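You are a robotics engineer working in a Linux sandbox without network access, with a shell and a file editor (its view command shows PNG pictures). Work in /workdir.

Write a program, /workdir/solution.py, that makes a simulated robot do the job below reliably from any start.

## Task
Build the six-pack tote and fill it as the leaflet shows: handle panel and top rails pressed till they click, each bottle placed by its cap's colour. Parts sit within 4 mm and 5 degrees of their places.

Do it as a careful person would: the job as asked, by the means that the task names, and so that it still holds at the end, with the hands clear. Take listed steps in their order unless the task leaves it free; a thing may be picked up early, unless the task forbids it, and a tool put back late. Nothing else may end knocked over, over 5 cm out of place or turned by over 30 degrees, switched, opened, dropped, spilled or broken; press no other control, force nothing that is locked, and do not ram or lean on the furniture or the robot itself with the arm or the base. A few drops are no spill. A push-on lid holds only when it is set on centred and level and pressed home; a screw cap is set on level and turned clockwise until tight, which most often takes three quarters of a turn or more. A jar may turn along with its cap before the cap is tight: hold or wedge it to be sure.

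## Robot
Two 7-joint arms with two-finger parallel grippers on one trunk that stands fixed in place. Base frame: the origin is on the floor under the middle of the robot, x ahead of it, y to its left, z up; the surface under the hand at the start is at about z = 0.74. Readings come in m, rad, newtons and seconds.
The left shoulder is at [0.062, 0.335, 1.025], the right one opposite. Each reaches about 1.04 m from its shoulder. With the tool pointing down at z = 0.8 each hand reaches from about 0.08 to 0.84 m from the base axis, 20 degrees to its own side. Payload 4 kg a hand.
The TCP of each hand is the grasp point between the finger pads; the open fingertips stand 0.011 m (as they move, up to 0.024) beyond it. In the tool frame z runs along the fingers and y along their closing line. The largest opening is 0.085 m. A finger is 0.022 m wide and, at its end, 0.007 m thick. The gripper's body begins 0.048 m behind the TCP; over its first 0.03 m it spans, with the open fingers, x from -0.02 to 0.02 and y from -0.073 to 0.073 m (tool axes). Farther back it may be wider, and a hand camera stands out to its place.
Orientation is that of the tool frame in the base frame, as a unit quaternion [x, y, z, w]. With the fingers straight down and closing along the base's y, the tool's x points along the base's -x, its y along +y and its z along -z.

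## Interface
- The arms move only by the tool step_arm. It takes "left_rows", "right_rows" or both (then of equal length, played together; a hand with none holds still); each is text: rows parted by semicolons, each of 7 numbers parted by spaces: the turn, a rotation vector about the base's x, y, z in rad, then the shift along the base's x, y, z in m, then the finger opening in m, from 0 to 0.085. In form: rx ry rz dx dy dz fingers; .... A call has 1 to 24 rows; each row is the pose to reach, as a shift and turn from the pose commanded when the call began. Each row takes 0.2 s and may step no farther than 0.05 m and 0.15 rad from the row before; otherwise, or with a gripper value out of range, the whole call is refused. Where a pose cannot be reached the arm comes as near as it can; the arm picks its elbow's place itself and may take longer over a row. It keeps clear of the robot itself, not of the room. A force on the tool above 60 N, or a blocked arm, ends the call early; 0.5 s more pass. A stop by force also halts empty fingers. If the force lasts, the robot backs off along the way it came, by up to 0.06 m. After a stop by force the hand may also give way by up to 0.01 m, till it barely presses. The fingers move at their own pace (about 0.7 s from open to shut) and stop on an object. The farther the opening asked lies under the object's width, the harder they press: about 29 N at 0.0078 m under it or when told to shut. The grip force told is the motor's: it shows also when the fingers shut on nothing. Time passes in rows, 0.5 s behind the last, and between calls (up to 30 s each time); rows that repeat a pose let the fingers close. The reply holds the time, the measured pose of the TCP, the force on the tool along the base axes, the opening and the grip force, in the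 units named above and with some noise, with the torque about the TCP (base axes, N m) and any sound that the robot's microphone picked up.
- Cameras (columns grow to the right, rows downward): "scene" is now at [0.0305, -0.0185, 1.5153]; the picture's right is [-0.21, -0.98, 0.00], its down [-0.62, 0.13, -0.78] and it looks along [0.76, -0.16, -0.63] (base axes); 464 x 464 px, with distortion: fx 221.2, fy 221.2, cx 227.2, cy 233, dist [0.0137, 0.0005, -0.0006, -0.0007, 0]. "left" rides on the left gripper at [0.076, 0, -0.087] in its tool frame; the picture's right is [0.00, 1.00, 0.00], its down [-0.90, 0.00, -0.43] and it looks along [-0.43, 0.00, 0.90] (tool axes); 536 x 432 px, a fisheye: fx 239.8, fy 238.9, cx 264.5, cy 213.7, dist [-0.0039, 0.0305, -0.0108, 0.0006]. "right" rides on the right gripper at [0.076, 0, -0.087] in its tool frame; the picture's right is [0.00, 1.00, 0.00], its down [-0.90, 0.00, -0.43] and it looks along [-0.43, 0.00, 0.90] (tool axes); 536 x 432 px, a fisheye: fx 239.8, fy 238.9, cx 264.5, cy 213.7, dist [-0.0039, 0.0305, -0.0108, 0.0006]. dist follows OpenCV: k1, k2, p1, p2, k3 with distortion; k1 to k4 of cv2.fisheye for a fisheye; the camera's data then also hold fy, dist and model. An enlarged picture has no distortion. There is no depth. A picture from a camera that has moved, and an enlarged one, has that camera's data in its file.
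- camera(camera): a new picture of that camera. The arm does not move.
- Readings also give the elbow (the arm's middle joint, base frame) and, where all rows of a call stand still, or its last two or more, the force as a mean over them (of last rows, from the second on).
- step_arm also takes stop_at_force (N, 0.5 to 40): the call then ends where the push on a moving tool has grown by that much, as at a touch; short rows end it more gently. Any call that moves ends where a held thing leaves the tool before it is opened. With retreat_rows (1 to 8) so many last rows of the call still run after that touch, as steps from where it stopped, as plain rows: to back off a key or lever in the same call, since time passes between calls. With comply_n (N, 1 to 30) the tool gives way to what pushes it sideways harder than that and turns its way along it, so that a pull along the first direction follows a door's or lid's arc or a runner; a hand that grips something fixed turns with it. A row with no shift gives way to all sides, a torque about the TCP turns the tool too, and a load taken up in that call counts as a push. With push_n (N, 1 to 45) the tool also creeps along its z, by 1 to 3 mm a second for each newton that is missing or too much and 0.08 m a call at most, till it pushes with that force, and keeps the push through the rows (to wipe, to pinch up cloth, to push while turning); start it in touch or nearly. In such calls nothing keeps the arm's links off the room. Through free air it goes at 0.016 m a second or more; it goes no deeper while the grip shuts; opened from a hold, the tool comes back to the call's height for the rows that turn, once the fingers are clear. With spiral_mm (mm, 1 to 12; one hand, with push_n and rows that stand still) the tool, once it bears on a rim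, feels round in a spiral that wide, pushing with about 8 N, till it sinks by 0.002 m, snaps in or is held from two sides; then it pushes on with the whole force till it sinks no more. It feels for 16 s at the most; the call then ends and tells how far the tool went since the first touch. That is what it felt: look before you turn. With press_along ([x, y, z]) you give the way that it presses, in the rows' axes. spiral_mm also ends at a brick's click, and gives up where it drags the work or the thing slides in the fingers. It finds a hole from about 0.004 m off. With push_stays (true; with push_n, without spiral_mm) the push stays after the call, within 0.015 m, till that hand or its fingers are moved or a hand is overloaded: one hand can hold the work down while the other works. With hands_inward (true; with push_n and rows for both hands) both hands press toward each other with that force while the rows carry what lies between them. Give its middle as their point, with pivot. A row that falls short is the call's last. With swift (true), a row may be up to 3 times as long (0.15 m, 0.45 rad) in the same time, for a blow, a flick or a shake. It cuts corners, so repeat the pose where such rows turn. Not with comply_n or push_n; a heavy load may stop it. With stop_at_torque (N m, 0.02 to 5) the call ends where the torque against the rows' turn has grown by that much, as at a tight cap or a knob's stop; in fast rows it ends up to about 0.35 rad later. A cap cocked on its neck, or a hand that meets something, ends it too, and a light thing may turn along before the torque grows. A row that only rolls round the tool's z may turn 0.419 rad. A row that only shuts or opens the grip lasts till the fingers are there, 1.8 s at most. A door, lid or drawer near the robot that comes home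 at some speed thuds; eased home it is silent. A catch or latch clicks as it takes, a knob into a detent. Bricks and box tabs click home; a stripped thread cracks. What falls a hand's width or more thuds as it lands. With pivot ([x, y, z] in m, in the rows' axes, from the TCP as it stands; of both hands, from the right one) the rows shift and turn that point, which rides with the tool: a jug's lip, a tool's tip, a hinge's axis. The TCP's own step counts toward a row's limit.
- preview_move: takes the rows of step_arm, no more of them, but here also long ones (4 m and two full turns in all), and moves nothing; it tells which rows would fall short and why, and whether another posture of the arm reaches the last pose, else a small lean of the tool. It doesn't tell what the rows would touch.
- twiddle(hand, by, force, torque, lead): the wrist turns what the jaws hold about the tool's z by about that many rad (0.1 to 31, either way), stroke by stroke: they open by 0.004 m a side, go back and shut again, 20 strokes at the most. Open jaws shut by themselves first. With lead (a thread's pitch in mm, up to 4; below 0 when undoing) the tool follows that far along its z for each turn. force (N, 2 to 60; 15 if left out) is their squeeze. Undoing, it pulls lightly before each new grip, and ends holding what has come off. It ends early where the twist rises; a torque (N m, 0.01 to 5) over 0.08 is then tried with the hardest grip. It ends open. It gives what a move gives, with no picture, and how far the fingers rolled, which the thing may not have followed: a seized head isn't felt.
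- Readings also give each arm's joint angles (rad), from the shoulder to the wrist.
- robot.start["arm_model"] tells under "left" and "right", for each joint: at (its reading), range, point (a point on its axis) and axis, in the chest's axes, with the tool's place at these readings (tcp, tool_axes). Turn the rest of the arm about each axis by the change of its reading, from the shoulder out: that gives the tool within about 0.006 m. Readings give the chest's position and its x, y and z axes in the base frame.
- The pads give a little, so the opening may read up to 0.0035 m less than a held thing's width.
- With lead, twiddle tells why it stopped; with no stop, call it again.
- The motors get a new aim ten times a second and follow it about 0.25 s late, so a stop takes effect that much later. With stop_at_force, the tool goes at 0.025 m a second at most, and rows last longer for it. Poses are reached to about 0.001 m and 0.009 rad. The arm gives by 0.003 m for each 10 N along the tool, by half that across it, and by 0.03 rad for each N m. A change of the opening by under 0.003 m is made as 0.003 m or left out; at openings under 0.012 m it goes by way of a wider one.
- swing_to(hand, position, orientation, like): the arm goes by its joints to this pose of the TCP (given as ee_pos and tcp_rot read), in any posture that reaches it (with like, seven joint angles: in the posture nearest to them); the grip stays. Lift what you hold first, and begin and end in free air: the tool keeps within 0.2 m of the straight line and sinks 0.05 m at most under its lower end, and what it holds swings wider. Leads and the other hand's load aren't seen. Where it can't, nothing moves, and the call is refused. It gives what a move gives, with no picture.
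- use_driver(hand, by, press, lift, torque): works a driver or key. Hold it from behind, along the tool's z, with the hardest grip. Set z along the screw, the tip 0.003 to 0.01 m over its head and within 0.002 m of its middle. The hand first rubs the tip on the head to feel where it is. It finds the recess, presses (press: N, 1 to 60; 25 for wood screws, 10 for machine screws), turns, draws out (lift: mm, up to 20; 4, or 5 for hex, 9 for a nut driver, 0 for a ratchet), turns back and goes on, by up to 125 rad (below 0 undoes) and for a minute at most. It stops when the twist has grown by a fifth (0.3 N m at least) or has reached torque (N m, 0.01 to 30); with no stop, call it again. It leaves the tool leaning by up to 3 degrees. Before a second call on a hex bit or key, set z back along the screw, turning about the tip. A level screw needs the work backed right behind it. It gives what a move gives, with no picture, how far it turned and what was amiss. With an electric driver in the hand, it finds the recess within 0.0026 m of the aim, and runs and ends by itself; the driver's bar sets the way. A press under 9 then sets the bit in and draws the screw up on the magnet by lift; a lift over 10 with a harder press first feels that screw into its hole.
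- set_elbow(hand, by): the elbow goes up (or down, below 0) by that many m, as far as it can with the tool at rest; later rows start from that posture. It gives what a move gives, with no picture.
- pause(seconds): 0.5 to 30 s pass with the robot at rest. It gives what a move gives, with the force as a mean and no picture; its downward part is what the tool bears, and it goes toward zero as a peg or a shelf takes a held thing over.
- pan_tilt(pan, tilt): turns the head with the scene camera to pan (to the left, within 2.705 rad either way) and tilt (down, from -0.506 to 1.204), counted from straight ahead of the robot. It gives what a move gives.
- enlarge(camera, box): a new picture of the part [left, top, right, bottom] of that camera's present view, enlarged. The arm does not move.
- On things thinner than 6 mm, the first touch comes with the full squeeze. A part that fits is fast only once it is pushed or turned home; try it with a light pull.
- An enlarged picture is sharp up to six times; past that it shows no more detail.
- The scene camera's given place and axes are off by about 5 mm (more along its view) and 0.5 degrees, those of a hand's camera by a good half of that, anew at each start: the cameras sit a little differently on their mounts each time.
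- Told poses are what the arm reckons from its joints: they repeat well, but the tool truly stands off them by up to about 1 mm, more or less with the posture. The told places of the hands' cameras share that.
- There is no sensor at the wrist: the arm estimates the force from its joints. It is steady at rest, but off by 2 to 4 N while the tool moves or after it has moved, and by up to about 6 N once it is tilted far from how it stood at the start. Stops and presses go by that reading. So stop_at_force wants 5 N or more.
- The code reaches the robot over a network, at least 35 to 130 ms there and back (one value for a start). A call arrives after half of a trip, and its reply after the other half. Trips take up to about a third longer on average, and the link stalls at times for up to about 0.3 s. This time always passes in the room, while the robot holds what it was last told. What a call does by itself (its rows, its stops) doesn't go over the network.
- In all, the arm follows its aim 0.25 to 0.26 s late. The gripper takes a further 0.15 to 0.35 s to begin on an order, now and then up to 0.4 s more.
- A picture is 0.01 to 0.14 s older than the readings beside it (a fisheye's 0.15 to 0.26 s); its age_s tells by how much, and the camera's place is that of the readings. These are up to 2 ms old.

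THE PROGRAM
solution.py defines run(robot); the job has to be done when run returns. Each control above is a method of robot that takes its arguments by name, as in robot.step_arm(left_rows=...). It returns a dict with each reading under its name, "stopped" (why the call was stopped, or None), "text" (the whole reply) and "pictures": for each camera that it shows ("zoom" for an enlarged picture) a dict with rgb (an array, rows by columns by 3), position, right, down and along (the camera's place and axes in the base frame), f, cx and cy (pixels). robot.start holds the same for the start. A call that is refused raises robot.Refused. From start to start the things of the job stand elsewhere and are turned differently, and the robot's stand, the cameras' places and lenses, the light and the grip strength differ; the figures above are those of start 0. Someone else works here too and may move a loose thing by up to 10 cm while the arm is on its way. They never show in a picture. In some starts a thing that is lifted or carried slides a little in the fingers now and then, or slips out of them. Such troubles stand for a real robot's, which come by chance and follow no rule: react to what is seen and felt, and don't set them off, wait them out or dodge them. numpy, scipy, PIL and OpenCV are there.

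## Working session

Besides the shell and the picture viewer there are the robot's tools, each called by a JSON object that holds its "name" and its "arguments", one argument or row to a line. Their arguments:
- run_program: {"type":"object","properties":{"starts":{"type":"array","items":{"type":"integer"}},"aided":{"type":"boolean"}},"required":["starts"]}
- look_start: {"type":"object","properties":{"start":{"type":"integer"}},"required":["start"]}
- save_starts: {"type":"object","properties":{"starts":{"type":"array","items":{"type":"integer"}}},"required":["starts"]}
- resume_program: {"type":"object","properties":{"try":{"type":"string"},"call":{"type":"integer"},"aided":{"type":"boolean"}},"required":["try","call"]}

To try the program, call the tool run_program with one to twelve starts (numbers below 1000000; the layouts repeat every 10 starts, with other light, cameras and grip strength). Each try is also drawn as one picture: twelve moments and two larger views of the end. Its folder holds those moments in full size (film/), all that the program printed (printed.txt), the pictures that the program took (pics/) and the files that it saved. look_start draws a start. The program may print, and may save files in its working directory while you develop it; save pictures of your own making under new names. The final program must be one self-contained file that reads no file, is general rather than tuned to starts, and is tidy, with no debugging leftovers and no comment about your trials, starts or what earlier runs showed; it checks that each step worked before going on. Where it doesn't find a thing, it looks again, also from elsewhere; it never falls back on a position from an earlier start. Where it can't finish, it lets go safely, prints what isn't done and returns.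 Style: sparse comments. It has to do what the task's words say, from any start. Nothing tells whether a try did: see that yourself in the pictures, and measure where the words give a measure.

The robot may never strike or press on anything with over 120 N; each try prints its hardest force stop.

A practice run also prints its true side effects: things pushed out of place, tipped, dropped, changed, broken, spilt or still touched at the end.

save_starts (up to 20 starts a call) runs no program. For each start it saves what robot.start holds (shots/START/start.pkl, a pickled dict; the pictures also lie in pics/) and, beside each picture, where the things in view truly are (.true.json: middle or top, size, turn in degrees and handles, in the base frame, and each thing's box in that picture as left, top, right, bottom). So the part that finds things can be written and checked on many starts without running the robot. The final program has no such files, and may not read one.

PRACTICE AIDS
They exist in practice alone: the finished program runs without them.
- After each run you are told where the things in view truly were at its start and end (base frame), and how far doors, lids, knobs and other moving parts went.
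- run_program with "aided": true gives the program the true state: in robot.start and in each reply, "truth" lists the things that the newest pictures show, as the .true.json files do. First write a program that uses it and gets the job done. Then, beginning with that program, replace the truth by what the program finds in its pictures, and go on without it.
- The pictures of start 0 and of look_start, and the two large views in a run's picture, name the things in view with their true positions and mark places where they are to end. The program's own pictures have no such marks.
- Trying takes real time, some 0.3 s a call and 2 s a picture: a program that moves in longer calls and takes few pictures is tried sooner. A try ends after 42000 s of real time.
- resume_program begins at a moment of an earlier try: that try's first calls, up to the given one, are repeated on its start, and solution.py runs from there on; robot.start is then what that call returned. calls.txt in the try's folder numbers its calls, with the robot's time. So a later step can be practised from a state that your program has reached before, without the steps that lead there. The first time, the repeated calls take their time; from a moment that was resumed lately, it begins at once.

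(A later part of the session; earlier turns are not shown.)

```bash
cd /workdir; cat src/h_job.py | sed -n 1,520p
```

```text
# ---------------------------------------------------------------- the job

IN_HAND = spread(4, 0.5, 4, 0.4, 3, 0.4)
IN_TOTE = spread(0.6, 0.5, 0.3, 0.4, 0.2, 0.3)
GROOVED = (HANDLE_PANEL, PLAIN, NAMED)
CLICKING = (HANDLE_PANEL, TOP_RAIL)
WOODWORK = ([(END_PANEL, flat(0, END_AT * MM, 0, 180)), (END_PANEL, flat(0, -END_AT * MM, 0))]
            + [(CROSS_DIVIDER, flat(0, side * DIVIDER_AT * MM, 0)) for side in (-1, 1)] + [(HANDLE_PANEL, flat(0, 0, 0, 90))]
            + [(kind, flat(side * SLAT_AT * MM, 0, level * SLAT_HEIGHT * MM, 90))
               for level, kind in enumerate((PLAIN, NAMED, PLAIN)) for side in (1, -1)])
RAILS = [(TOP_RAIL, flat(0, side * (END_AT + 3) * MM, WALL * MM)) for side in (-1, 1)]
CELLS = [flat(x * MM, y * MM, 0) for x in (36, -36) for y in (70, 0, -70)]


def likes(kind, T):
    """The poses in which a part looks the same as at T."""
    yaws = range(0, 360, 15) if kind in BOTTLES.values() else [0] if kind is END_PANEL else [0, 180]
    return [(T @ flat(0, 0, 0, yaw), 0) for yaw in yaws]


def pushed_side(A, B):
    """The side, as a heading in its own frame, from which two fingers push a thing from A to B; None if they cannot."""
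    step = (A - B)[:2, 3]
    against = math.atan2(step[1], step[0]) / DEG
    side = 90 * round((against - yaw_of(A)) / 90) % 360
    steady = np.linalg.norm(step) > 0.08 * abs(wrap(yaw_of(A) - yaw_of(B))) * DEG
    return side if steady and all(abs(wrap(against - yaw_of(T) - side)) < 22 for T in (A, B)) else None


def behind(shape, side):
    """Tool poses, in a flat thing's frame, with the open fingertips just over the table at one of its sides."""
    out, found = turn("z", side)[:, 0], []
    for lean, roll in product((0, 10, 20, 30, *range(35, 57, 3)), (0, 180)):
        corner = out * ((shape.hull @ out).max() + (np.ptp(shape.hull[:, 2]) - 3 * MM) * np.tan(lean * DEG) + 5 * MM)
        corner[2] = shape.hull[:, 2].min() + 3 * MM
        found.append((pose(corner, pointing(side, lean)) @ pose((0.011, 0, -0.011), turn("z", roll)), lean / 100))
    return found


def fingertips_at(point, heading, lean):
    """The tool pose at which the closed fingertips bear on a point from above."""
    return pose(point, pointing(heading, lean)) @ pose((0.011 * (lean > 0), 0, -0.024))


def on_top(point, leans, step=30):
    """Tool poses with the closed fingertips on a point, each with a cost."""
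    return [(fingertips_at(point, heading, lean), lean / 60) for heading, lean in product(range(0, 360, step), leans)]


class Job(Bench):
    def __init__(self, robot):
        super().__init__(robot)
        self.steps, self.setbacks, self.trouble, self.barred = [], 0, None, []

    def loose(self, kind):
        return [t for t in self.things if t.kind is kind and t.seat is None]

    def standing(self, thing):
        return Stage([(thing.T, 0)], self.around(thing), [thing.kind.wide, thing.kind.thickness], 0.03, (0, OUTWARD), thing.away,
                     heavy=thing.round)

    def seated(self, kind, T, obstacles):
        return Stage(likes(kind, T), obstacles, [kind.loose, kind.thickness], (self.over(kind, T, 20) - T)[2, 3])

    def over(self, kind, T, height):
        """The pose above T at which a part is so many mm short of meeting the tote."""
        return raised(T, self.floor.T[2, 3] + kind.entry + height * MM - T[2, 3])

    def plans(self, holds, first, last, arms=None):
        """After setbacks, chance has a say in the grasp, and those that an arm did not get to are left out."""
        holds = [(T, cost + 0.3 * self.setbacks * self.rng.random()) for T, cost in holds]
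        return (plan for plan in plans(arms or self.arms.values(), holds, first, last) if not any(
            arm is plan.arm and np.less(apart(T, plan.start @ plan.grasp), (90, 20)).all() for arm, T in self.barred))

    def choose(self, holds, first, last, arms=None):
        return next(self.plans(holds, first, last, arms), None)

    @property
    def holder(self):
        return next((arm for arm in self.arms.values() if arm.load), None)

    # ------------------------------------------------------------ making room

    def clearance(self, pieces):
        """A function that tells how far points on the table are from these pieces and from its edge."""
        def cells(points):
            return np.clip((np.asarray(points)[..., :2] - (0.2, -1.2)) / 0.003, 0, (399, 799)).round().astype(np.int32)

        free = np.zeros((800, 400), np.uint8)
        cv2.fillConvexPoly(free, cells(self.rim), 1)
        for shape, T in pieces:
            cv2.fillConvexPoly(free, cv2.convexHull(cells(apply(T, shape.hull))), 0)
        distance = cv2.distanceTransform(free, cv2.DIST_L2, 5) * 0.003
        return lambda points: distance[cells(points)[..., 1], cells(points)[..., 0]]

    def work_place(self):
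        """A pose for the floor at which the arms reach all of the tote, and its walls leave room to take the slats."""
        clear = self.clearance(pieces_of(t for t in self.things if t not in self.family(self.floor) and t.kind is not TOP_RAIL))
        left, right = self.arms["left"], self.arms["right"]
        slats = np.reshape([apply(t.T, [(-0.03, 0, 0), (0.03, 0, 0)]) for t in self.loose(PLAIN)], (-1, 2, 3))

        def mark(T):
            way = min(clear(apply(between(self.floor.T, T, s), FLOOR.wires)).min() for s in (0.25, 0.5, 0.75))
            reach = min(left.slack(T @ pose((0, END_AT * MM, 0.125), pointing(0, 0))),
                        right.slack(T @ pose((SLAT_AT * MM, 0, 0.16), pointing(90, 7))))
            beside = (np.abs(apply(inv(T), slats)) - FLOOR.box[-1])[..., :2].max((1, 2)).min(initial=0.06)
            return (3 * min(way, 0.008) + 3 * min(clear(apply(T, FLOOR.wires)).min(), 0.028) + 2 * min(reach, 0.035) + beside
                    - 0.1 * apart(T, self.floor.T)[0] * MM - 0.015 * (pushed_side(self.floor.T, T) is None))

        places = [flat(*place, self.floor.T[2, 3], yaw_of(self.floor.T)) for place in grid(self.floor.T[:3, 3], 0.24, 0.008)
                  if 0.55 < place[0] < 0.72 and abs(place[1] + 0.15) < 0.2]
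        best = max(places, key=mark)
        return best if mark(best) > mark(self.floor.T) + 0.018 else self.floor.T

    def push_plan(self, thing, goals):
        """The best push to one of these goals, with two fingers behind a thing, from the side that suits the first of them."""
        side = pushed_side(thing.T, goals[0][0])
        goals = [(T, cost) for T, cost in goals if pushed_side(thing.T, T) == side]
        return side is not None and self.choose(behind(thing.shape, side), Stage([(thing.T, 0)], self.around(), [WIDE], 0.04),
                                                Stage(goals, self.around(*self.family(thing)), [WIDE], 0.04))

    def draw_plan(self, thing, goals):
        """The best way to take a flat thing to one of these goals, with the fingertips on a rail or hooked in the floor's middle slot."""
        holds = on_top(RAIL_HEIGHT * MM * UP, range(0, 61, 10))
        if thing is self.floor:
            holds = on_top((0, 0.013 * unit(offset(thing.T, goals[0][0])[:2])[1], -2 * MM), (30, 40, 50), 180)
        return self.choose(holds, Stage([(thing.T, 0)], self.around(thing), [0], 0.03),
                           Stage(goals, self.around(*self.family(thing)), [0], 0.03))

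    def draw(self, arm, T, step):
        """Presses the closed fingertips on a thing at T and takes it along over the table."""
        arm.move(raised(T, -0.006), speed=0.003, stop_at_force=6)
        arm.move(arm.aim, arm.aim, shifted(arm.aim, step), speed=0.005, push_n=7, press_along=[0, 0, -1])
        arm.move(raised(arm.aim, 0.05), speed=0.01)
        arm.resync()

    def push(self, thing, plan):
        """Slides a flat thing over the table, with two fingers behind it or the closed ones on top."""
        arm, stopped = plan.arm, None
        self.approach(thing, plan)
        T = thing.T @ plan.grasp
        arm.move(raised(T, 0.025))
        if plan.widths[0]:
            stopped = arm.move(T, speed=0.004, stop_at_force=6) or arm.move(
                plan.goal @ pose(-5 * MM * unit(plan.grasp[:3, 3] * (1, 1, 0))) @ plan.grasp, speed=0.005, stop_at_force=25)
            arm.move(raised(arm.aim, 0.045), speed=0.015)
        else:
            self.draw(arm, T, (plan.goal - thing.T)[:3, 3] * (1, 1, 0))
        put(self.family(thing), thing.T if stopped else plan.goal)
        self.find(thing)
        note("pushed", thing.name, bool(plan.widths[0]), T, plan.goal, thing.T)

    def relay(self, thing, holds, spots, onward):
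        """A plan that sets a thing down at one of these spots, from which there is a plan onward."""
        here, table = self.standing(thing), Stage([], self.around(thing), [thing.kind.loose], 0.03)
        for _ in range(24 if self.choose(holds, here, anywhere()) else 0):
            then = onward(spots[:200])
            if not then:
                spots = spots[200:]
                continue
            table.poses = likes(thing.kind, then.start)
            plan = self.choose(holds, here, table)
            if plan:
                return plan
            spots = [(T, cost) for T, cost in spots if apart(T, then.start)[0] > 30 or apart(T, then.start)[1] > 10 and not thing.round]

    def bring_near(self, bottle, last):
        """Moves a bottle to where a hand can take it by its neck to the last stage; tells whether it did."""
        def onward(spots):
            turned = [(T, cost) for spot, cost in spots for T, _ in likes(bottle.kind, spot)]
            return self.choose([(then.grasp, 0)], Stage(turned, others, [bottle.kind.wide], 0.03, heavy=True), anywhere(), [then.arm])

        holds, others = [hold for hold in grasps(bottle.kind) if by_neck(hold[0])], self.around(bottle)
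        then, places = self.choose(holds, anywhere(), last), self.top[::7, :2]
        spots = [(flat(*place, self.height), 2 * np.linalg.norm(place - bottle.T[:2, 3]) - 20 * min(room, 0.09))
                 for place, room in zip(places, self.clearance(others[:-1])(places)) if room > 0.05]
        plan = then and self.relay(bottle, holds, sorted(spots, key=lambda spot: spot[1]), onward)
        if plan:
            note("RELAY", bottle.name, plan.arm.name, plan.cost, plan.start, plan.goal, then.arm.name, then.cost)
            self.take(bottle, plan)
            self.put_down(plan.arm, plan.goal)
        return bool(plan)

    def stow(self, rail, floor, keep_free):
        """Brings a rail to a free place from which it can later be put on the tote at this floor pose."""
        for dearest in 4 * [1.5] + 2 * [np.inf]:
            self.lay_rails()
            if self.rail_ready(rail, floor, keep_free, dearest):
                return
        raise Trouble("a top rail does not come within reach")

    def rail_ready(self, rail, floor, keep_free, dearest):
        """Tells whether a rail lies well enough; if not, moves it one step on."""
        others = [t for t in self.things if t not in (rail, *self.family(self.floor))]
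        clear, open_now = self.clearance(pieces_of(others) + keep_free), self.clearance(self.around(rail)[:-1])
        line = np.outer(np.linspace(-0.08, 0.08, 9), (1, 0, 0))
        later = (self.around(rail, self.floor, *(t for t in others if t.base)) + [(FLOOR, floor)]
                 + [(kind.shape, floor @ seat) for kind, seat in WOODWORK])
        last = self.seated(TOP_RAIL, floor @ RAILS[0][1], later)

        def onward(spots):
            first = Stage(spots, later + [(RAIL, floor @ seat) for _, seat in RAILS], [TOP_RAIL.wide], 0.03)
            return next(plans(self.arms.values(), grasps(TOP_RAIL), first, last), None)

        def slide_in(spots, planner):
            least = min(open_now(apply(rail.T, line)).min() - 3 * MM, 0.02)
            goals = [(T, 8 * min(np.linalg.norm(apply(T, line[2:-2]) - arm.shoulder, axis=1).min() for arm in self.arms.values()))
                     for T in spots if apart(T, rail.T)[0] > 30
                     and all(open_now(apply(between(rail.T, T, s), line)).min() > least for s in (0.25, 0.5, 0.75))]
            return goals and planner(rail, sorted(goals, key=lambda goal: goal[1])[:150])

        plan = clear(apply(rail.T, line)).min() > 0.022 and onward([(rail.T, 0)])
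        if plan and plan.cost < dearest:
            return True
        places, spots = grid(rail.T[:3, 3], 0.4, 0.016), []
        for angle in range(-90, 90, 10):
            R = flat(0, 0, self.height, yaw_of(rail.T) + angle)
            rooms = clear(places[:, None] + apply(R, line)[:, :2]).min(1)
            spots += [(shifted(R, (*place, 0)), 2 * np.linalg.norm(place - rail.T[:2, 3]) + 20 * max(0.045 - room, 0) + abs(angle) / 200)
                      for place, room in zip(places, rooms) if room > 0.025 and place[0] < 0.88]
        spots.sort(key=lambda spot: spot[1])
        carry = self.relay(rail, grasps(TOP_RAIL), [(T, cost) for T, cost in spots if apart(T, rail.T)[0] > 40], onward)
        then = carry and onward([(carry.goal, 0)])
        if plan and not (then and then.cost < plan.cost - 0.15):
            return True
        slide = (not carry or carry.cost > 2) and slide_in([T for T, _ in spots if pushed_side(rail.T, T) in (90, 270)], self.push_plan)
        if not (slide or carry):
            slide = slide_in([T for T, _ in spots if apart(T, rail.T)[1] < 2], self.draw_plan)
        if slide:
            self.push(rail, slide)
        elif carry:
            self.take(rail, carry)
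            self.put_down(carry.arm, carry.goal)
        else:
            raise Trouble("no hand gets at a top rail")
        return False

    def make_room(self):
        """Draws the floor and the rails to where the arms can work on them."""
        for _ in range(4):
            self.lay_rails()
            goal = self.work_place()
            note("work place", goal)
            if apart(goal, self.floor.T)[0] < 13:
                break
            swept = [(FLOOR, between(self.floor.T, goal, s)) for s in np.linspace(0, 1, 5)]
            for rail in self.loose(TOP_RAIL):
                if gap(rail.placed(), swept) < 0.012:
                    self.stow(rail, goal, swept)
            plan = self.push_plan(self.floor, [(goal, 0)]) or self.draw_plan(self.floor, [(goal, 0)])
            if not plan:
                raise Trouble("the floor is out of reach")
            self.push(self.floor, plan)
        else:
            raise Trouble("the floor does not slide")
        for rail in self.loose(TOP_RAIL):
            self.stow(rail, self.floor.T, self.floor.placed())

    # ------------------------------------------------------------ taking and putting

    def approach(self, thing, plan):
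        """Brings the hand up to a thing and measures it from there."""
        arm, before = plan.arm, thing.T
        self.park(self.other(arm))
        arm.grip(plan.widths[0])
        try:
            self.travel(arm, thing.away(thing.T @ plan.grasp, 0.045))
            if arm.flipped:
                self.park(arm)
                raise Trouble(f"the {arm.name} arm has flipped over")
        except Trouble:
            if thing.fallen:
                self.barred.append((arm, thing.T @ plan.grasp))
            raise
        family = self.family(thing)
        views = [self.eyes.look(arm.name), self.eyes.look("scene", together(family).corners(), 0.02)]
        if thing.fallen:
            found = alone = self.match(thing, views, [thing.T @ flip for flip in thing.shape.unlike])
            self.settle(thing, views)
        else:
            found = self.measure(family, views)
            alone = self.measure([thing], views, IN_RACK, (3, 1.2)) if thing.base else found
        note("approach", thing.name, found, alone, offset(before, thing.T) / spread(1, 1, 1, 1, 1, 1))
        if not found and thing.fallen or thing.base and found > 0.6 and alone < 0.5:
            self.lose(thing)
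        elif min(found, alone) < 0.5:
            self.find(thing)
        elif max(apart(before @ plan.grasp, thing.T @ plan.grasp)) < 12:
            return
        raise Trouble(f"the {thing.name} was not where it had been")

    def close_on(self, thing, plan):
        arm, T = plan.arm, thing.T @ plan.grasp
        arm.move(thing.away(T, 0.04))
        blocked = arm.move(T, speed=0.005, stop_at_force=8) and apart(arm.T, T)[0] > 2.5
        if blocked or not arm.seize(thing, plan.grasp, plan.widths[1]):
            note("no grip", blocked, arm.width / MM)
            if blocked and thing.fallen:
                self.barred.append((arm, T))
            arm.grip(plan.widths[0])
            arm.move(thing.away(T, 0.045), speed=0.01)
            raise Trouble(f"the fingers did not close on the {thing.name}")
        note("took", arm.width / MM, arm.squeeze, offset(T, arm.T) / spread(1, 1, 1, 1, 1, 1))

    def take(self, thing, plan):
        arm = plan.arm
        self.approach(thing, plan)
        self.close_on(thing, plan)
        thing.base, thing.bound, thing.origin = None, None, thing.T
        if thing.round:
            self.draw_near(arm)
        self.lift(arm)

    def lift(self, arm):
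        thing = arm.load
        for _ in range(6):
            rise = next((h for h in np.arange(0.03, 0.2, 0.005) if gap(thing.placed(raised(thing.T, h)), self.around(thing)) > 0.013), 0.03)
            arm.move(raised(arm.aim, rise), speed=0.008, **({"stop_at_force": 20} if thing.fallen else {}))
            if not thing.fallen or self.gauge(arm):
                break

    def draw_near(self, arm):
        """Brings a far bottle in just over the table, as the shoulder hardly lifts it at full stretch."""
        start = T = raised(arm.aim, 6 * MM)
        step, others = 5 * MM * unit((arm.shoulder - T[:3, 3]) * (1, 1, 0)), self.around(arm.load)[:-1]
        while arm.stretch(T) > 0.62 and gap(arm.pieces(T) + arm.load.placed(T @ arm.hold), others) > 0.015:
            T = shifted(T, step)
        if T is not start:
            arm.move(start, T, speed=0.003)
            note("near", (T - start)[:3, 3] / MM, apart(arm.T, T))

    def swung(self, holder, angles):
        """The poses of a held part that has turned between the fingers."""
        return [tilted(holder.T, (0, 0, 0.017), angle) @ holder.hold for angle in angles]

    def slid(self, holder, view):
        """Guesses of how a held part sits after it has slid and turned between the fingers."""
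        thing = holder.load
        if thing.round:
            return [T @ pose(by * UP) for T in self.swung(holder, range(-44, 45, 4)) for by in (-0.014, -0.005, 0.005, 0.014)]
        poses = [shifted(T, holder.T[:3, :3] @ (x, 0, z)) for T in self.swung(holder, range(-180, 180, 6))
                 for x, z in grid(np.array([0, 0.01]), 0.04, 0.008)]
        poses = [T for T in poses if thing.shape.holds(apply(inv(T) @ holder.T, PAD[::2] + (0, holder.width / 2 - 2 * MM, 0))).any()]
        order = np.argsort(-coverage(thing.shape, [Clues(view, thing.shape.colour, self.around(thing))], poses)) if poses else []
        return self.swung(holder, range(-90, 91, 9)) + [poses[i] for i in order[:24:2]]

    def gauge(self, holder):
        """Measures how a part sits in the fingers; tells whether that is as it was thought."""
        thing, before = holder.load, holder.load.T
        views = [self.eyes.look("scene", thing.corners(), 0.05)]
        views += [self.eyes.look(name) for name, arm in self.arms.items() if not arm.resting]
        if self.match(thing, views, [thing.T @ flip for flip in thing.shape.unlike]) < 0.75:
            if not self.match(thing, views, [thing.T] + self.slid(holder, views[0])):
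                raise Trouble(f"the {thing.name} is not seen in the hand")
        if thing.kind is NAMED and thing.fallen:
            self.read_name(thing, views)
        holder.hold = inv(holder.T) @ thing.T
        note("gauge", offset(before, thing.T) / spread(1, 1, 1, 1, 1, 1))
        return np.linalg.norm(apply(before - thing.T, thing.shape.hull), axis=1).max() < 0.01

    def slipped(self, arm):
        """Keeps a part that still hangs in the fingers after a slip; else takes the hand off it."""
        thing, grasp, arm.load = arm.load, inv(arm.hold), None
        thing.bound, thing.fallen = None, True
        if abs(arm.grip(0) - arm.held_width) < (7 if thing.round else 3) * MM:
            arm.load, arm.held_width = thing, arm.width
            if thing.round:
                arm.hold = arm.hold @ pose(-0.015 * UP)
                thing.T = arm.T @ arm.hold
            with suppress(Trouble):
                self.gauge(arm)
                if gap(thing.placed(), self.around(thing)) > 8 * MM or not thing.round and self.regrip(arm, grasp):
                    return
            if thing.round:
                return
            arm.load = None
        self.lose(thing)
        arm.grip(min(arm.width + 0.012, WIDE))
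        arm.move(raised(arm.aim, 0.05), speed=0.01)

    def regrip(self, arm, grasp):
        """Slides the fingers back to their place on a part that has landed between them, and lifts it; tells whether they did."""
        thing, width = arm.load, arm.held_width
        T = arm.aim @ pose((inv(arm.T) @ thing.T @ grasp)[:3, 3] * (1, 0, 1))
        if apart(T, arm.aim)[0] > 45 or gap(hand_at(T, width + 6 * MM), self.around(thing)) < 2 * MM:
            return False
        arm.load = None
        arm.grip(width + 6 * MM)
        arm.move(T, speed=0.004, stop_at_force=6)
        if arm.seize(thing, grasp, width):
            note("REGRIP")
            self.lift(arm)
        return bool(arm.load)

    def release(self, arm):
        thing, arm.load = arm.load, None
        arm.grip(min(arm.held_width + thing.kind.loose - thing.kind.thickness + MM, WIDE))
        arm.move(raised(arm.aim, 0.045), speed=0.01)

    def put_down(self, arm, T):
        thing = arm.load
        if max(apart(raised(T, (thing.T - T)[2, 3]), thing.T)) > 2.5:
            self.travel(arm, raised(T, 0.03 if thing.round else 0.025) @ inv(arm.hold), 0.025)
        arm.carry(raised(T, -0.015 if thing.round else -MM), speed=0.003, stop_at_force=6)
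        self.release(arm)
        if not (thing.round or thing.kind is TOP_RAIL and T[2, 2] > 0.99):
            return self.lose(thing)
        thing.T, thing.fallen = flat(*thing.T[:2, 3], self.height, yaw_of(thing.T)), False
        if self.measure([thing], [self.eyes.look(arm.name)]) < 0.5:
            self.find(thing)

    def free_spots(self, thing, turns, width):
        """A stage of places on the bare table where a thing can be set down, turned in one of these ways."""
        clear, spots = self.clearance(self.around(thing)[:-1]), []
        for R in turns:
            corners = np.vstack([apply(pose(R=R) @ T, shape.wires[::4]) for shape, T in thing.pieces])
            middle = np.r_[corners[:, :2].mean(0), corners[:, 2].min()]
            places = np.vstack([self.top[::7], thing.T[:3, 3] + middle]) * (1, 1, 0) + self.height * UP - middle
            spots += [(pose(place, R), (20 if thing.round else 1) * np.linalg.norm((place - thing.T[:3, 3])[:2]) - 20 * min(room, 0.05))
                      for place, room in zip(places, clear(places[:, None] + corners).min(1)) if room > 0.015 and place[0] < 0.85]
        return Stage(sorted(spots, key=lambda spot: spot[1])[:120], self.around(thing), [min(width + 0.012, WIDE), width], 0.03)

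    def set_aside(self, arm):
        """Puts what a hand holds down on the bare table."""
        thing = arm.load
        level = flat(0, 0, 0, yaw_of(thing.T)) if thing.T[2, 2] > 0.95 or thing.round else thing.T
        spots = self.free_spots(thing, [turn("z", yaw) @ level[:3, :3] for yaw in (0, -30, 30, -60, 60)], arm.held_width)
        plan = self.choose([(inv(arm.hold), 0)], anywhere(), spots, [arm])
        if not plan:
            raise Trouble(f"there is no room to put the {thing.name} down")
        self.put_down(arm, plan.goal)

    # ------------------------------------------------------------ getting fallen parts back

    def pickings(self, thing, poses):
        """Ways to take a part, at one of these poses, by whatever edges offer."""
        return merge(*(self.plans(holds, Stage(poses, self.around(thing), [min(width + 0.012, WIDE), width], 0.045, away=thing.away), anywhere())
                       for width, holds in pinches(thing.kind).items()), key=lambda plan: plan.cost)

    def meeting(self, thing, holder, grasp, width, last):
        """Where and how the other hand can take a part over; it has a goal if that grasp suits the last stage."""
        def beside(grasp, width, *widths):
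            return anywhere(hand_at(grasp, width) + hand_at(backed(grasp, 0.04), width), widths, 4 * MM)

        taker, kind, eye = self.other(holder), thing.kind, self.eyes.place("scene")[:3, 3]
        first, final = beside(grasp, min(width + 0.012, WIDE), kind.wide + 0.006, kind.thickness), self.choose(grasps(kind), anywhere(), last)
        stages = [(last, 0), (beside(final.grasp, kind.wide + 0.006, kind.wide), 3), (anywhere(), 4)] if final else []
        for stage, extra in stages:
            tried = []
            for plan in islice(self.plans(pinches(kind)[kind.thickness] if extra else grasps(kind), first, stage, [taker]), 60):
                if all(apart(plan.grasp, other)[1] > 12 for other in tried) and len(tried) < 8:
                    tried.append(plan.grasp)
                    found = midair([(holder, grasp), (taker, plan.grasp)], thing, self.around(thing), self.height, eye)
                    if found:
                        return plan._replace(cost=plan.cost + found[0] + extra, start=found[1], goal=None if extra else plan.goal)

    def hand_over(self, holder, last):
        """Passes a part from hand to hand till one holds it by its top edge, fit for the last stage."""
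        thing = holder.load
        thing.fallen = True
        if thing.round:
            return self.go_on(holder, last)
        for _ in range(8):
            plan = self.meeting(thing, holder, inv(holder.hold), holder.held_width, last)
            if not plan:
                self.set_aside(holder)
                break
            taker = plan.arm
            note("MEET", holder.name, plan.cost, plan.start, plan.start @ inv(holder.hold), plan.start @ plan.grasp, plan.goal is not None)
            self.park(taker)
            taker.grip(plan.widths[0])
            self.travel(holder, plan.start @ inv(holder.hold), 0.025)
            if not self.gauge(holder):
                continue
            self.travel(taker, backed(thing.T @ plan.grasp, 0.06))
            if not self.gauge(holder):
                continue
            self.close_on(thing, plan)
            holder.load = None
            holder.grip(min(holder.held_width + 0.012, WIDE))
            holder.move(backed(holder.aim, 0.06), speed=0.008)
            self.park(holder)
            holder = taker
            if self.gauge(holder) and plan.goal is not None:
                thing.bound, thing.fallen = inv(self.floor.T) @ plan.goal, False
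                return
        raise Trouble(f"the {thing.name} does not pass from hand to hand")

    def go_on(self, arm, last):
        """Goes on with a bottle that has slid in the fingers if it is close to the tote; else sets it down to take it afresh."""
        bottle = arm.load
        close = self.clearance(self.floor.placed())(bottle.T[:3, 3]) < 0.04 and bottle.T[2, 3] > self.floor.T[2, 3] - 5 * MM
        plan = close and self.choose([(inv(arm.hold), 0)], anywhere(), last, [arm])
        if not plan:
            self.set_aside(arm)
            raise Trouble(f"the {bottle.name} keeps sliding")
        bottle.bound, bottle.fallen = inv(self.floor.T) @ plan.goal, False

    def slides(self, thing, tries):
        """Steps along the table that would give a fallen part more room, the best first; long ones after short ones have failed."""
        known, points = self.around(thing), apply(thing.T, thing.shape.skin[0])
        relief, middle, face = Relief(known, self.height), points.mean(0), thing.T[:3, 1] * np.sign(thing.T[2, 1])
        level = levelled(thing.T, thing.shape.skin[0].mean(0)) if face[2] > 0.75 else thing.T
        clear = self.clearance([(shape, T) for shape, T in known if apply(T, shape.hull)[:, 2].max() > points[:, 2].min() + 3 * MM])
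        lying, goals = apply(level, thing.shape.skin[0]), []
        for heading in math.atan2(face[1], face[0]) / DEG + (np.arange(0, 360, 15) if face[2] > 0.75 else np.r_[80:101:5, 260:281:5]):
            way = turn("z", heading)[:, 0]
            for distance in np.arange(0.03, min(leeway(np.vstack([points, apply(thing.T, thing.shape.wires)]), way, known), 0.19), 0.015):
                step = distance * way
                if not self.on_table([middle + step], 0.07)[0] and step[0] < 0:
                    break
                cost = (3 - 4 * tries) * distance - 20 * min(clear(lying + step).min(), 0.06) + 8 * max((middle + step)[0] - 0.66, 0)
                rise = relief.rise((lying + step)[None])[0] * (face[2] > 0.75)
                goals.append((shifted(level, step + rise * UP), cost))
        goals = sorted(goals, key=lambda goal: goal[1])[:max(len(goals) // 2, 30):len(goals) // 60 + 1]
        for T in chain((plan.start for plan in islice(self.pickings(thing, goals), 8)), (T for T, _ in goals)):
            yield (T - level)[:3, 3] * (1, 1, 0)

    def drag(self, thing, tries):
        """Slides a fallen part to where there is room to take it, with the closed fingertips on top of it or behind it."""
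```

```bash
cd /workdir; cat src/h_job.py | sed -n 520,1040p
```

```text
        """Slides a fallen part to where there is room to take it, with the closed fingertips on top of it or behind it."""
        points, normals = apply(thing.T, thing.shape.skin[0]), unit(thing.shape.skin[1]) @ thing.T[:3, :3].T
        wires, middle, back, tried = apply(thing.T, thing.shape.wires), points.mean(0), inv(thing.T), []
        tops = points[(normals[:, 2] > 0.85) & (np.ptp(wires[:, 2]) < 0.045)]
        tops = tops[np.argsort(np.linalg.norm((tops - middle)[:, :2], axis=1))[:25:3]]
        pressed = [(back @ T, cost + 20 * np.linalg.norm((point - middle)[:2])) for point in tops for T, cost in on_top(point, (0, 15, 30, 45))]

        def from_behind(way):
            across = np.cross(way, UP)
            heights = {max(middle[2] - depth * MM, wires[:, 2].min() + least * MM) for depth, least in ((0, 3.5), (14, 2), (28, 2))}
            for aside, height in product(np.arange(-3, 4) * 0.007, heights):
                met = wires[(np.abs((wires - middle) @ across - aside) < 0.009) & (wires[:, 2] > height + MM)]
                tip = middle + (((met - middle) @ way).min(initial=0) - 0.02) * way + aside * across
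                for heading, lean in product(range(0, 360, 45), (0, 8, 16, 28, 40)) if len(met) else ():
                    tip[2] = height + 0.011 * math.sin(lean * DEG)
                    T = backed(pose(tip, pointing(math.atan2(way[1], way[0]) / DEG + heading, lean)), 0.024)
                    if gap(hand_at(shifted(T, 0.025 * way), 0)[:1], thing.placed(), 0) < -2 * MM:
                        yield back @ T, lean / 60 + 30 * abs(aside) + 1.5 * (height > min(heights))

        def stroke(holds, step, obstacles):
            ends = Stage([(thing.T, 0)], obstacles, [0], 0.045), Stage([(shifted(thing.T, step), 0)], self.around(thing), [0], 0.045)
            return next((plan for plan in islice(self.plans(holds, *ends), 20) if all(
                gap(hand_at(shifted(thing.T, s * step) @ plan.grasp, 0), self.around(thing)) > MM for s in np.linspace(0, 1, 12))), None)

        for step in self.slides(thing, tries):
            if len(tried) < 12 and all(np.linalg.norm(step - other) > 0.01 for other in tried):
                tried.append(step)
        strokes = chain(((stroke(from_behind(unit(step)), step + 0.01 * unit(step), self.around()), step, False) for step in tried),
                        ((stroke(pressed, step, self.around(thing)), step, True) for step in tried))
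        plan, step, pressing = next((option for option in strokes if option[0]), (None,) * 3)
        if not plan:
            self.lose(thing)
            raise Trouble(f"the {thing.name} lies where no hand gets at it")
        note("DRAG", plan.arm.name, bool(pressing), step / MM, thing.T @ plan.grasp)
        self.approach(thing, plan)
        arm, T = plan.arm, thing.T @ plan.grasp
        arm.move(raised(T, 0.012), speed=0.005, stop_at_force=8)
        if pressing:
            self.draw(arm, T, step)
        else:
            arm.move(T, speed=0.003, stop_at_force=6)
            arm.move(shifted(arm.aim, step + 0.01 * unit(step)), speed=0.005, stop_at_force=12)
            arm.move(shifted(arm.aim, -0.005 * unit(step)), raised(arm.aim, 0.06), speed=0.01)
        thing.origin, thing.T = thing.T, shifted(thing.T, step)
        self.lose(thing)

    def stand_up(self, bottle):
        """Raises a bottle that has fallen over by its neck, with its foot on the table."""
        known, axis = self.around(bottle), bottle.T[:3, 2]
        relief, hinge = Relief(known, self.height), unit(np.cross(axis, UP))

        def way(step):
            for share in np.linspace(0, 1, 10)[1:]:
                turned = Rotation.from_rotvec(share * math.acos(axis[2]) * hinge).as_matrix()
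                T = pose(bottle.T[:3, 3] + share * step, turned @ bottle.T[:3, :3])
                yield raised(T, relief.rise(apply(T, bottle.shape.wires)[None])[0] + 2 * MM)

        clear, steps = self.clearance(known[:-1]), np.c_[grid(np.zeros(2), 0.18, 0.03), np.zeros(169)]
        steps = [step for step in steps if clear(bottle.T[:3, 3] + step) > 0.045 and step @ axis >= 2 * abs(step @ hinge)]
        for step in sorted(steps, key=lambda step: np.linalg.norm(step) + 3 * max(bottle.T[0, 3] + step[0] - 0.75, 0))[:12]:
            poses = list(way(step))
            upright = Stage([(poses[-1], 0)], known, [bottle.kind.wide], 0.03)
            for plan in islice(self.plans(grasps(bottle.kind), self.standing(bottle), upright), 12):
                if all(plan.arm.slack(T @ plan.grasp) > 0 and gap(hand_at(T @ plan.grasp, 0.03), known) > 2 * MM for T in poses):
                    note("STAND", plan.arm.name, plan.cost, step / MM, bottle.T @ plan.grasp)
                    self.approach(bottle, plan)
                    self.close_on(bottle, plan)
                    plan.arm.carry(*[between(bottle.T @ inv(plan.start), np.eye(4), s) @ T for s, T in zip(np.linspace(0, 1, 9), poses)], speed=0.012)
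                    plan.arm.carry(raised(poses[-1], -3 * MM), speed=0.003, stop_at_force=6)
                    self.release(plan.arm)
                    bottle.origin = bottle.T
                    return self.lose(bottle)
        self.lose(bottle)
        raise Trouble(f"the {bottle.name} lies where no hand gets at it")

    def pass_on(self, thing, last):
        """Takes a part by any edge and hands it over till its grip suits the last stage; tells whether there was a way."""
        options = []
        for plan in islice(self.pickings(thing, [(thing.T, 0)]), 80):
            if len(options) < 6 and all(plan.arm is not other.arm or apart(plan.grasp, other.grasp)[1] > 25
                                        or apart(plan.grasp, other.grasp)[0] > 40 for _, other in options):
                then = self.meeting(thing, plan.arm, plan.grasp, plan.widths[1], last)
                options.append((plan.cost + (then.cost if then else 99), plan))
        note("options", np.array([cost for cost, _ in options]))
        cost, plan = min(options, key=lambda option: option[0], default=(99, None))
        if cost < 90:
            note("PICK", plan.arm.name, plan.cost, plan.widths[1] / MM, thing.T @ plan.grasp)
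            self.take(thing, plan)
            self.hand_over(plan.arm, last)
        return cost < 90

    def retrieve(self, thing, last):
        """Gets a fallen part back into a hand, held by its top edge, fit for the last stage."""
        for tries in range(4):
            self.review()
            if thing.round and thing.T[2, 2] < 0.9:
                self.stand_up(thing)
                continue
            plan = self.choose(grasps(thing.kind), self.standing(thing), last)
            if plan:
                note("DIRECT", plan.arm.name, plan.cost)
                bound = inv(self.floor.T) @ plan.goal
                self.take(thing, plan)
                if max(apart(inv(plan.arm.hold), plan.grasp)) < 8:
                    thing.bound, thing.fallen = bound, False
                    return
                return self.hand_over(plan.arm, last)
            if thing.round:
                plan = self.choose(grasps(thing.kind), self.standing(thing), anywhere())
                if not plan:
                    break
                self.take(thing, plan)
                self.set_aside(plan.arm)
                continue
            if self.pass_on(thing, last):
                return
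            self.drag(thing, tries)
        raise Trouble(f"the {thing.name} cannot be taken up again")

    def lay_rails(self):
        """Sees that the hands are empty and that the loose rails lie flat on the table."""
        if self.holder:
            self.set_aside(self.holder)
        self.review()
        for rail in self.loose(TOP_RAIL):
            if rail.fallen:
                self.retrieve(rail, self.free_spots(rail, [turn("z", yaw) for yaw in range(0, 360, 30)], TOP_RAIL.thickness))
                self.put_down(self.holder, self.floor.T @ rail.bound)

    # ------------------------------------------------------------ fitting parts

    def place_of(self, kind, seat):
        """The pose of a seat, going by the end panels where they hold the part."""
        T = self.floor.T @ seat
        ends = {t.seat[1, 3] > 0: t.T @ inv(t.seat) for t in self.things if t.kind is END_PANEL and t.seat is not None}
        if kind is TOP_RAIL:
            return ends[seat[1, 3] > 0] @ seat
        if kind in GROOVED:
            a, b = (apply(ends[side > 0], (seat[0, 3], side * END_AT * MM, WALL * MM)) for side in (-1, 1))
            along = (b - a) * np.sign(seat[1, 0])
            return flat(*(a + b)[:2] / 2, T[2, 3], np.arctan2(along[1], along[0]) / DEG)
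        return T

    def watch(self, holder, goal):
        """Brings the other hand's camera to where it best sees the held part meet the tote."""
        marks = self.marks(holder.load, goal)
        aims = product([points.mean(0) for points in marks[::2]], (20, 35, 50, 65, 78), (0.1, 0.16))
        self.vantage(self.other(holder), aims, marks, [self.eyes.place(holder.name)[:3, 3]], holder.pieces(goal @ inv(holder.hold)))

    def marks(self, held, goal):
        """Points of the held part, and of the tote, round each end of the edge that goes in first."""
        own, tote = (np.vstack([apply(T, shape.wires) for shape, T in pieces])
                     for pieces in (held.placed(), pieces_of(self.family(self.floor))))
        half, marks = held.shape.hull[:, 0].max(), []
        for side in (-1, 1):
            spot = apply(self.over(held.kind, goal, 0), (side * half, 0, 0))
            for points in (own, tote):
                marks.append(points[np.argsort(np.linalg.norm(points - spot, axis=1))[:40:2]])
        return marks

    def sight(self, thing, goal, reach, holder=None):
        """Measures the tote and a part over or in it, in the same pictures."""
        tote = [t for t in self.family(self.floor) if t is not thing]
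        marks = np.vstack(self.marks(thing, goal))
        views = [self.eyes.look("scene", np.vstack([thing.corners(), together(tote).corners()]))]
        for name, arm in self.arms.items():
            if not arm.resting:
                eye = self.eyes.place(name)[:3, 3]
                shown = marks[~hidden(eye, marks, pieces_of(self.things) + hand_at(arm.T, arm.width)[:1], -0.7 * MM)]
                views.append(self.eyes.look(name, shown if reach < 5 and len(shown) > 8 else None, 0.02))
        doubt = spread(3, 3, 3, 2, 2, 0.001) if thing.round else IN_HAND if holder else spread(1.5, 1.5, 2, 1, 1, 1)

        def fitted():
            grip = pose(inv(thing.T)[:3] @ holder.T[:, 3]) if holder else np.eye(4)
            body = Body([(shape, inv(grip) @ T) for shape, T in thing.pieces], thing.T @ grip, doubt)
            whole = together(tote, ON_TABLE * 0.5)
            fit(views, [whole, body], self.around(thing, *tote), (reach, 2, 1.2), CAMERA_DOUBT)
            note("sight", whole.support, whole.seen, body.support, body.seen, offset(self.floor.T, whole.T) / spread(1, 1, 1, 1, 1, 1),
                 offset(thing.T @ grip, body.T) / spread(1, 1, 1, 1, 1, 1))
            return whole, body, grip

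        whole, body, grip = first = fitted()
        if body.support < 0.78 and whole.support > 0.55 and not thing.round:
            heights = np.arange(0, np.clip((thing.T - goal)[2, 3], 0, 0.08) + 0.04, 0.015)
            self.match(thing, views, [thing.T] + (self.swung(holder, range(-33, 34, 6)) if holder else [
                raised(tilted(goal, (0, 0, 0), pitch), height) for height, pitch in product(heights, (0, -4, 4, -9, 9))]))
            second = fitted()
            whole, body, grip = second if second[1].support > body.support + 0.06 else first
        if min(whole.support, body.support) < 0.5:
            return False
        put(tote, whole.T)
        ends = [t for t in tote if t.kind is END_PANEL]
        if holder and thing.kind in GROOVED + (TOP_RAIL,):
            bodies = [Body(END, self.floor.T @ t.seat, IN_TOTE) for t in ends]
            fit(views, bodies + [body], self.around(thing, *ends), (2, 1.2))
            for end, fitted in zip(ends, bodies):
                end.T = fitted.T
        thing.T = body.T @ inv(grip)
        if holder:
            holder.hold = inv(holder.T) @ thing.T
        return True

    def arrive(self, arm, T):
        """Brings the load down to a pose, again and again till it is there exactly."""
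        foot = arm.load.shape.hull
        foot = foot[foot[:, 2] < foot[:, 2].min() + MM]
        for _ in range(4):
            arm.carry(shifted(T, 7 * MM * UP), T, T, speed=0.004)
            miss = np.abs(apply(T, foot) - apply(arm.load.T, foot))[:, :2].max()
            if miss < 0.35 * MM:
                break

    def off_seat(self, thing, T):
        """How far the corners of a part, or a bottle's middle, are off their places: sideways, and the highest."""
        corners = thing.shape.ball[0][None] if thing.round else thing.shape.hull
        misses = apply(thing.T, corners) - apply(T, corners)
        return np.linalg.norm(misses[:, :2], axis=1).max(), misses[:, 2].max()

    def thread(self, arm, seat, shake):
        """Sets a slat or the handle panel into the grooves, one end after the other; tells whether both are in."""
        thing = arm.load
        side = np.sign(apply(inv(thing.T), self.eyes.place(arm.name)[:3, 3])[0] - inv(arm.hold)[0, 3])
        corner = np.array([side * 107.5 * MM, 0, 0])

        def at(height, inward, tilt):
            T = self.over(thing.kind, self.place_of(thing.kind, seat), height)
            return tilted(T @ pose((-side * inward * MM, 0, 0)), corner, side * tilt)

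        self.arrive(arm, at(3, 1.5, 2.6))
        if not self.sight(thing, self.place_of(thing.kind, seat), 2, arm):
            return False
        self.arrive(arm, at(2, 1.5, 2.6))
        sway = np.array([0, 1, 0, -1] * 3) * shake
        first_end = [at(0.5 - 0.4 * i, 1.5, 2.6) @ pose((0, s, 0)) for i, s in enumerate(sway)]
        second_end = [tilted(at(-4.5, -1.3, 1.3 - 0.11 * i), corner, s / 0.215 / DEG, "z") for i, s in enumerate(sway)]
        if not arm.carry(*first_end, at(-4.5, 1.5, 2.6), stop_at_force=8):
            arm.carry(at(-4.5, -1.3, 2.6), at(-4.5, -1.3, 1.5), *second_end, at(-5, -1, 0), speed=0.003, stop_at_force=10)
        note("thread", offset(at(0, 0, 0), thing.T) / spread(1, 1, 1, 1, 1, 1))
        return self.sight(thing, self.place_of(thing.kind, seat), 8, arm) and self.off_seat(thing, at(-2, 0, 0))[1] < 0

    def aim_at(self, arm, seat):
        """Brings a part that goes in straight to just over its seat; tells whether it was seen there."""
        kind = arm.load.kind
        self.arrive(arm, self.over(kind, self.place_of(kind, seat), 4))
        seen = self.sight(arm.load, self.place_of(kind, seat), 2, arm)
        if seen:
            self.arrive(arm, self.over(kind, self.place_of(kind, seat), 3))
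        return seen

    def insert(self, arm, seat):
        thing, kind = arm.load, arm.load.kind
        short = (7 if kind in CLICKING else 3.2) * MM

        def over(height):
            return self.over(kind, self.place_of(kind, seat), height)

        aside = 0.012 * thing.round * np.sign(seat[0, 3]) * self.floor.T[:3, 0]
        self.travel(arm, shifted(over(20), aside) @ inv(arm.hold), 0.03)
        self.watch(arm, self.place_of(kind, seat))
        for attempt in range(5):
            goal, shake = self.place_of(kind, seat), min(attempt, 2) * 0.7 * MM
            if not self.sight(thing, goal, 12, arm):
                self.find(self.floor)
                if not self.gauge(arm):
                    thing.bound = None
                raise Trouble(f"the {kind.name} is not seen over the tote")
            if not attempt:
                stood = self.floor.T
            room = gap(hand_at(self.floor.T @ seat @ inv(arm.hold), arm.width), self.around(thing))
            note("room", room / MM, apart(stood, self.floor.T)[0])
            if room < -MM or apart(stood, self.floor.T)[0] > 10:
                thing.bound = None
                raise Trouble(f"the {kind.name} needs another grip")
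            if self.thread(arm, seat, shake) if kind in GROOVED else self.aim_at(arm, seat):
                goal = self.place_of(kind, seat)
                feel = [over(0.5 - 0.15 * i) @ pose(shake * about(2, 0.9 * i)[:, 0]) for i in range(18)]
                arm.carry(*feel if shake and kind not in GROOVED else (), raised(goal, -MM), speed=0.004, stop_at_force=10)
                if short < (thing.T - goal)[2, 3] < (over(-1) - goal)[2, 3] and not thing.round:
                    note("push on", (thing.T - goal)[2, 3] / MM)
                    arm.carry(raised(goal, -MM), speed=0.003, stop_at_force=18)
                note("down", offset(goal, thing.T) / spread(1, 1, 1, 1, 1, 1), arm.force)
                if self.sight(thing, goal, 8, arm):
                    sideways, high = self.off_seat(thing, self.place_of(kind, seat))
                    note("seat", sideways / MM, high / MM)
                    if sideways < 3 * MM and high < short or self.hangs(thing, goal):
                        return
            arm.move(raised(arm.aim, (over(14) - thing.T)[2, 3]), speed=0.008)
        raise Trouble(f"the {kind.name} does not go in")

    def hangs(self, thing, T):
        """Whether a slat is well inside both grooves, which then settle its place lengthwise."""
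        corners = apply(inv(T) @ thing.T, thing.shape.hull) - thing.shape.hull
        inside = (thing.kind in (PLAIN, NAMED) and np.abs(corners[:, 1]).max() < 2.5 * MM and np.abs(corners[:, 0]).max() < 0.03
                  and (T[2, 3] - self.floor.T[2, 3]) + corners[:, 2].max() < (WALL - 8) * MM)
        if inside and not self.holder:
            thing.T = thing.T @ pose((-corners[:, 0].mean(), 0, 0))
        return inside

    def hover(self, thing, along=0):
        """Brings the closed fingertips well over a place on a part's top edge; tells the plan for touching it there."""
        holds = [(fingertips_at((along + aside, 0, thing.kind.top), heading, lean), lean / 20 + 20 * abs(aside))
                 for heading, lean, aside in product(range(0, 360, 90), (0, 8, 16, 24), (0, -0.012, 0.012))]
        plan = self.choose(holds, Stage([(thing.T, 0)], self.around(thing), [0], 0.03), anywhere())
        if not plan:
            raise Trouble(f"no hand gets at the {thing.name}")
        self.park(self.other(plan.arm))
        plan.arm.grip(0)
        self.travel(plan.arm, raised(thing.T @ plan.grasp, 0.03))
        return plan

    def touch(self, thing, along):
        """Brings the closed fingertips close to a place on a part's top edge; tells the arm and the pose at which they touch."""
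        plan = self.hover(thing, along)
        self.check(thing)
        plan.arm.move(raised(thing.T @ plan.grasp, 0.012), speed=0.005)
        return plan.arm, thing.T @ plan.grasp

    def tamp(self, thing):
        """Pushes down the higher end of a part that has stuck short of its seat."""
        seat, half = self.floor.T @ thing.seat, thing.shape.hull[:, 0].max()
        along = 0.65 * half * np.sign(thing.T[2, 0]) * (abs(thing.T[2, 0]) > 0.01)
        arm, touch = self.touch(thing, along)
        high = (apply(thing.T, (along, 0, 0)) - seat[:3, 3])[2]
        arm.move(raised(touch, -high - 4 * MM), speed=0.003, stop_at_force=14 + 4 * min(self.setbacks, 4))
        note("tamped", along, high / MM, (arm.T - touch)[:3, 3] / MM)
        thing.T = between(thing.T, seat, np.clip((touch - arm.T)[2, 3] / max(high, MM), 0, 1))
        arm.move(raised(touch, 0.03), speed=0.01)

    def press(self, thing):
        """Presses a part home till it clicks."""
        self.review()
        arm, touch = self.touch(thing, (0, 0.03, -0.03)[self.setbacks % 3])
        force = arm.force
        arm.move(raised(touch, -0.008), speed=0.002, stop_at_force=6)
        for _ in range(14):
            stopped = arm.move(raised(arm.aim, -4 * MM), speed=0.002)
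            if self.clicks() or stopped or (arm.force - force)[2] > 50 or (touch - arm.T)[2, 3] > 0.014:
                break
        note("pressed", (arm.T - touch)[:3, 3] / MM, arm.force - force, self.clicks())
        arm.move(raised(touch, 0.04), speed=0.01)
        if not self.clicks():
            raise Trouble(f"the {thing.name} does not click")

    def clicks(self):
        return sum("snap" in sound or "click" in sound for arm in self.arms.values() for sound in arm.heard)

    def check(self, thing):
        """Tells whether a part is down in its seat; one that is not even in line with it counts as fallen."""
        if all(arm.resting for arm in self.arms.values()):
            with suppress(Trouble):
                self.hover(thing)
        seen = self.sight(thing, self.floor.T @ thing.seat, 5)
        if not seen:
            self.find(self.floor)
            with suppress(Trouble):
                self.hover(thing)
            seen = self.sight(thing, self.floor.T @ thing.seat, 8)
        seat = self.floor.T @ thing.seat
        hanging = self.hangs(thing, seat)
        sideways, high = self.off_seat(thing, seat)
        note("CHECK", thing.name, seen, offset(seat, thing.T) / spread(1, 1, 1, 1, 1, 1))
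        if not seen or not hanging and (sideways > 6 * MM or high > 9 * MM):
            thing.origin = seat
            self.lose(thing)
            raise Trouble(f"the {thing.name} does not sit in its place")
        down = sideways < 4.5 * MM and high < (7 if thing.kind in CLICKING and not self.clicks() else 3.5) * MM
        if down:
            thing.T = seat
        return down

    def adopt(self, kind, seat):
        """Counts a fallen part as put in if it is found in its seat."""
        for thing, (T, _) in product(self.loose(kind), likes(kind, seat)):
            sideways, high = self.off_seat(thing, self.floor.T @ T)
            if thing.T[2, 2] > 0.9 and (sideways < 4.5 * MM and high < 8 * MM or self.hangs(thing, self.floor.T @ T)):
                note("ADOPT", thing.name)
                thing.base, thing.seat, thing.fallen = self.floor, T, False
                return

    def fetch(self, kind, last, relays=2):
        """Picks up a part of this kind in a grip that suits its seat."""
        for thing in self.loose(kind):
            if thing.fallen:
                return self.retrieve(thing, last())
        stage = last()
        options = [(self.choose(grasps(kind), self.standing(thing), stage), thing) for thing in self.loose(kind)]
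        plan, thing = min((pair for pair in options if pair[0]), key=lambda pair: pair[0].cost, default=(None, None))
        if kind in BOTTLES.values() and relays and not (plan and by_neck(plan.grasp) and (plan.cost < 2.5 or not self.setbacks)):
            if any(self.bring_near(bottle, stage) for bottle in sorted(self.loose(kind), key=lambda bottle: bottle.T[0, 3])):
                self.review()
                return self.fetch(kind, last, relays - 1)
        if not plan:
            if self.setbacks and any(self.pass_on(thing, stage) for thing in self.loose(kind) if not thing.round):
                return
            self.make_room()
            raise Trouble(f"no {kind.name} can be brought to its place")
        note("PLAN", kind.name, plan.arm.name, plan.cost, plan.start @ plan.grasp, plan.goal @ plan.grasp)
        bound = inv(self.floor.T) @ plan.goal
        self.take(thing, plan)
        thing.bound = bound

    def sitting(self, seat):
        return next((t for t in self.things if t.seat is not None and apart(t.seat, seat)[0] < 1), None)

    def missing(self):
        return [(kind, seat) for kind, seat in self.steps if not (self.sitting(seat) and self.sitting(seat).fitted)]

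    def fit_next(self):
        """Takes the next part to its seat, going on from wherever an earlier attempt ended."""
        def last():
            return self.seated(kind, self.floor.T @ seat, self.around(*(t for t in self.loose(kind) if t.fallen), self.holder and self.holder.load))

        kind, seat = self.missing()[0]
        if self.holder and (self.sitting(seat) or self.holder.load.kind is not kind):
            self.set_aside(self.holder)
        if not (self.holder or self.sitting(seat)):
            self.review()
            self.adopt(kind, seat)
        if not self.sitting(seat):
            if not self.holder:
                self.fetch(kind, last)
            elif self.setbacks % 3 == 2:
                self.holder.load.bound = None
            if self.holder.load.bound is None:
                self.hand_over(self.holder, last())
            arm, thing = self.holder, self.holder.load
            for each in self.arms.values():
                each.heard = []
            self.insert(arm, thing.bound)
            self.release(arm)
            thing.base, thing.seat = self.floor, thing.bound
        thing = self.sitting(seat)
        if not self.check(thing):
            self.tamp(thing)
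        elif kind in CLICKING and not self.clicks():
            self.press(thing)
        else:
            thing.fitted = True
            return
        if not self.check(thing):
            raise Trouble(f"the {thing.name} is not down in its seat")
        thing.fitted = kind not in CLICKING or self.clicks() > 0

    def inspect(self):
        """With the hands clear, looks from all sides whether the rails and the bottles have stayed in their places."""
        self.park_free()
        self.find(self.floor)
        tote = self.family(self.floor)
        views = [self.eyes.look("scene", together(tote).corners())]
        for arm in self.arms.values():
            with suppress(Trouble):
                self.peer(arm, raised(self.floor.T, 0.1)[:3, 3], -70 * arm.side, 40, 0.26)
                views.append(self.eyes.look(arm.name))
            self.park(arm)
        self.measure(tote, views)
        for thing in tote:
            if thing.round or thing.kind is TOP_RAIL:
                body = Body(thing.pieces, thing.T, spread(2, 2, 2, 1, 1, 0.001 if thing.round else 1))
                fit(views, [body], self.around(thing), (6, 2, 1.2), spacing=4)
                note("final", thing.name, body.support, body.seen, offset(thing.T, body.T) / spread(1, 1, 1, 1, 1, 1))
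                if body.seen > 60 and (body.support < 0.35 or body.support > 0.7 and apart(body.T, thing.T)[0] > 4):
                    thing.fitted = False

    def persist(self, step):
        """Tries a step again for as long as that makes sense."""
        for self.setbacks in range(16):
            if self.setbacks % 8 == 0:
                self.barred = []
            try:
                if isinstance(self.trouble, Slipped):
                    arm, self.trouble = self.trouble.arm, None
                    self.slipped(arm)
                return step()
            except (Trouble, self.robot.Refused) as trouble:
                note("AGAIN", trouble)
                self.trouble = trouble
        raise self.trouble

    def prepare(self):
        self.persist(self.survey)
        colours = self.persist(self.read_leaflet)
        self.steps = WOODWORK + RAILS + [(BOTTLES[colours[i]], CELLS[i]) for i in (1, 0, 2, 4, 3, 5)]
        self.persist(self.make_room)

    def build(self):
        for _ in range(2 * len(self.steps)):
            self.persist(self.fit_next)
            if not self.missing():
                self.persist(self.inspect)
            if not self.missing():
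                return
        raise Trouble("parts keep coming out of their places")

    def let_go(self):
        """Puts down what is still in a hand, and takes the hands away."""
        for arm in self.arms.values():
            with suppress(Trouble, self.robot.Refused):
                if arm.load:
                    self.set_aside(arm)
            with suppress(Trouble, self.robot.Refused):
                if arm.load:
                    arm.move(raised(arm.aim, self.height - arm.load.corners()[:, 2].min()), speed=0.004, stop_at_force=6)
                    self.release(arm)
            arm.load = None
            with suppress(Trouble, self.robot.Refused):
                self.park(arm)


def run(robot):
    job = Job(robot)
    try:
        job.prepare()
        job.build()
        print("The tote is built and filled.")
    except (Trouble, robot.Refused) as trouble:
        print(f"Stopped, as {trouble}. Not in place:", ", ".join(kind.name for kind, _ in job.missing()) or "all parts")
    finally:
        job.let_go()
```

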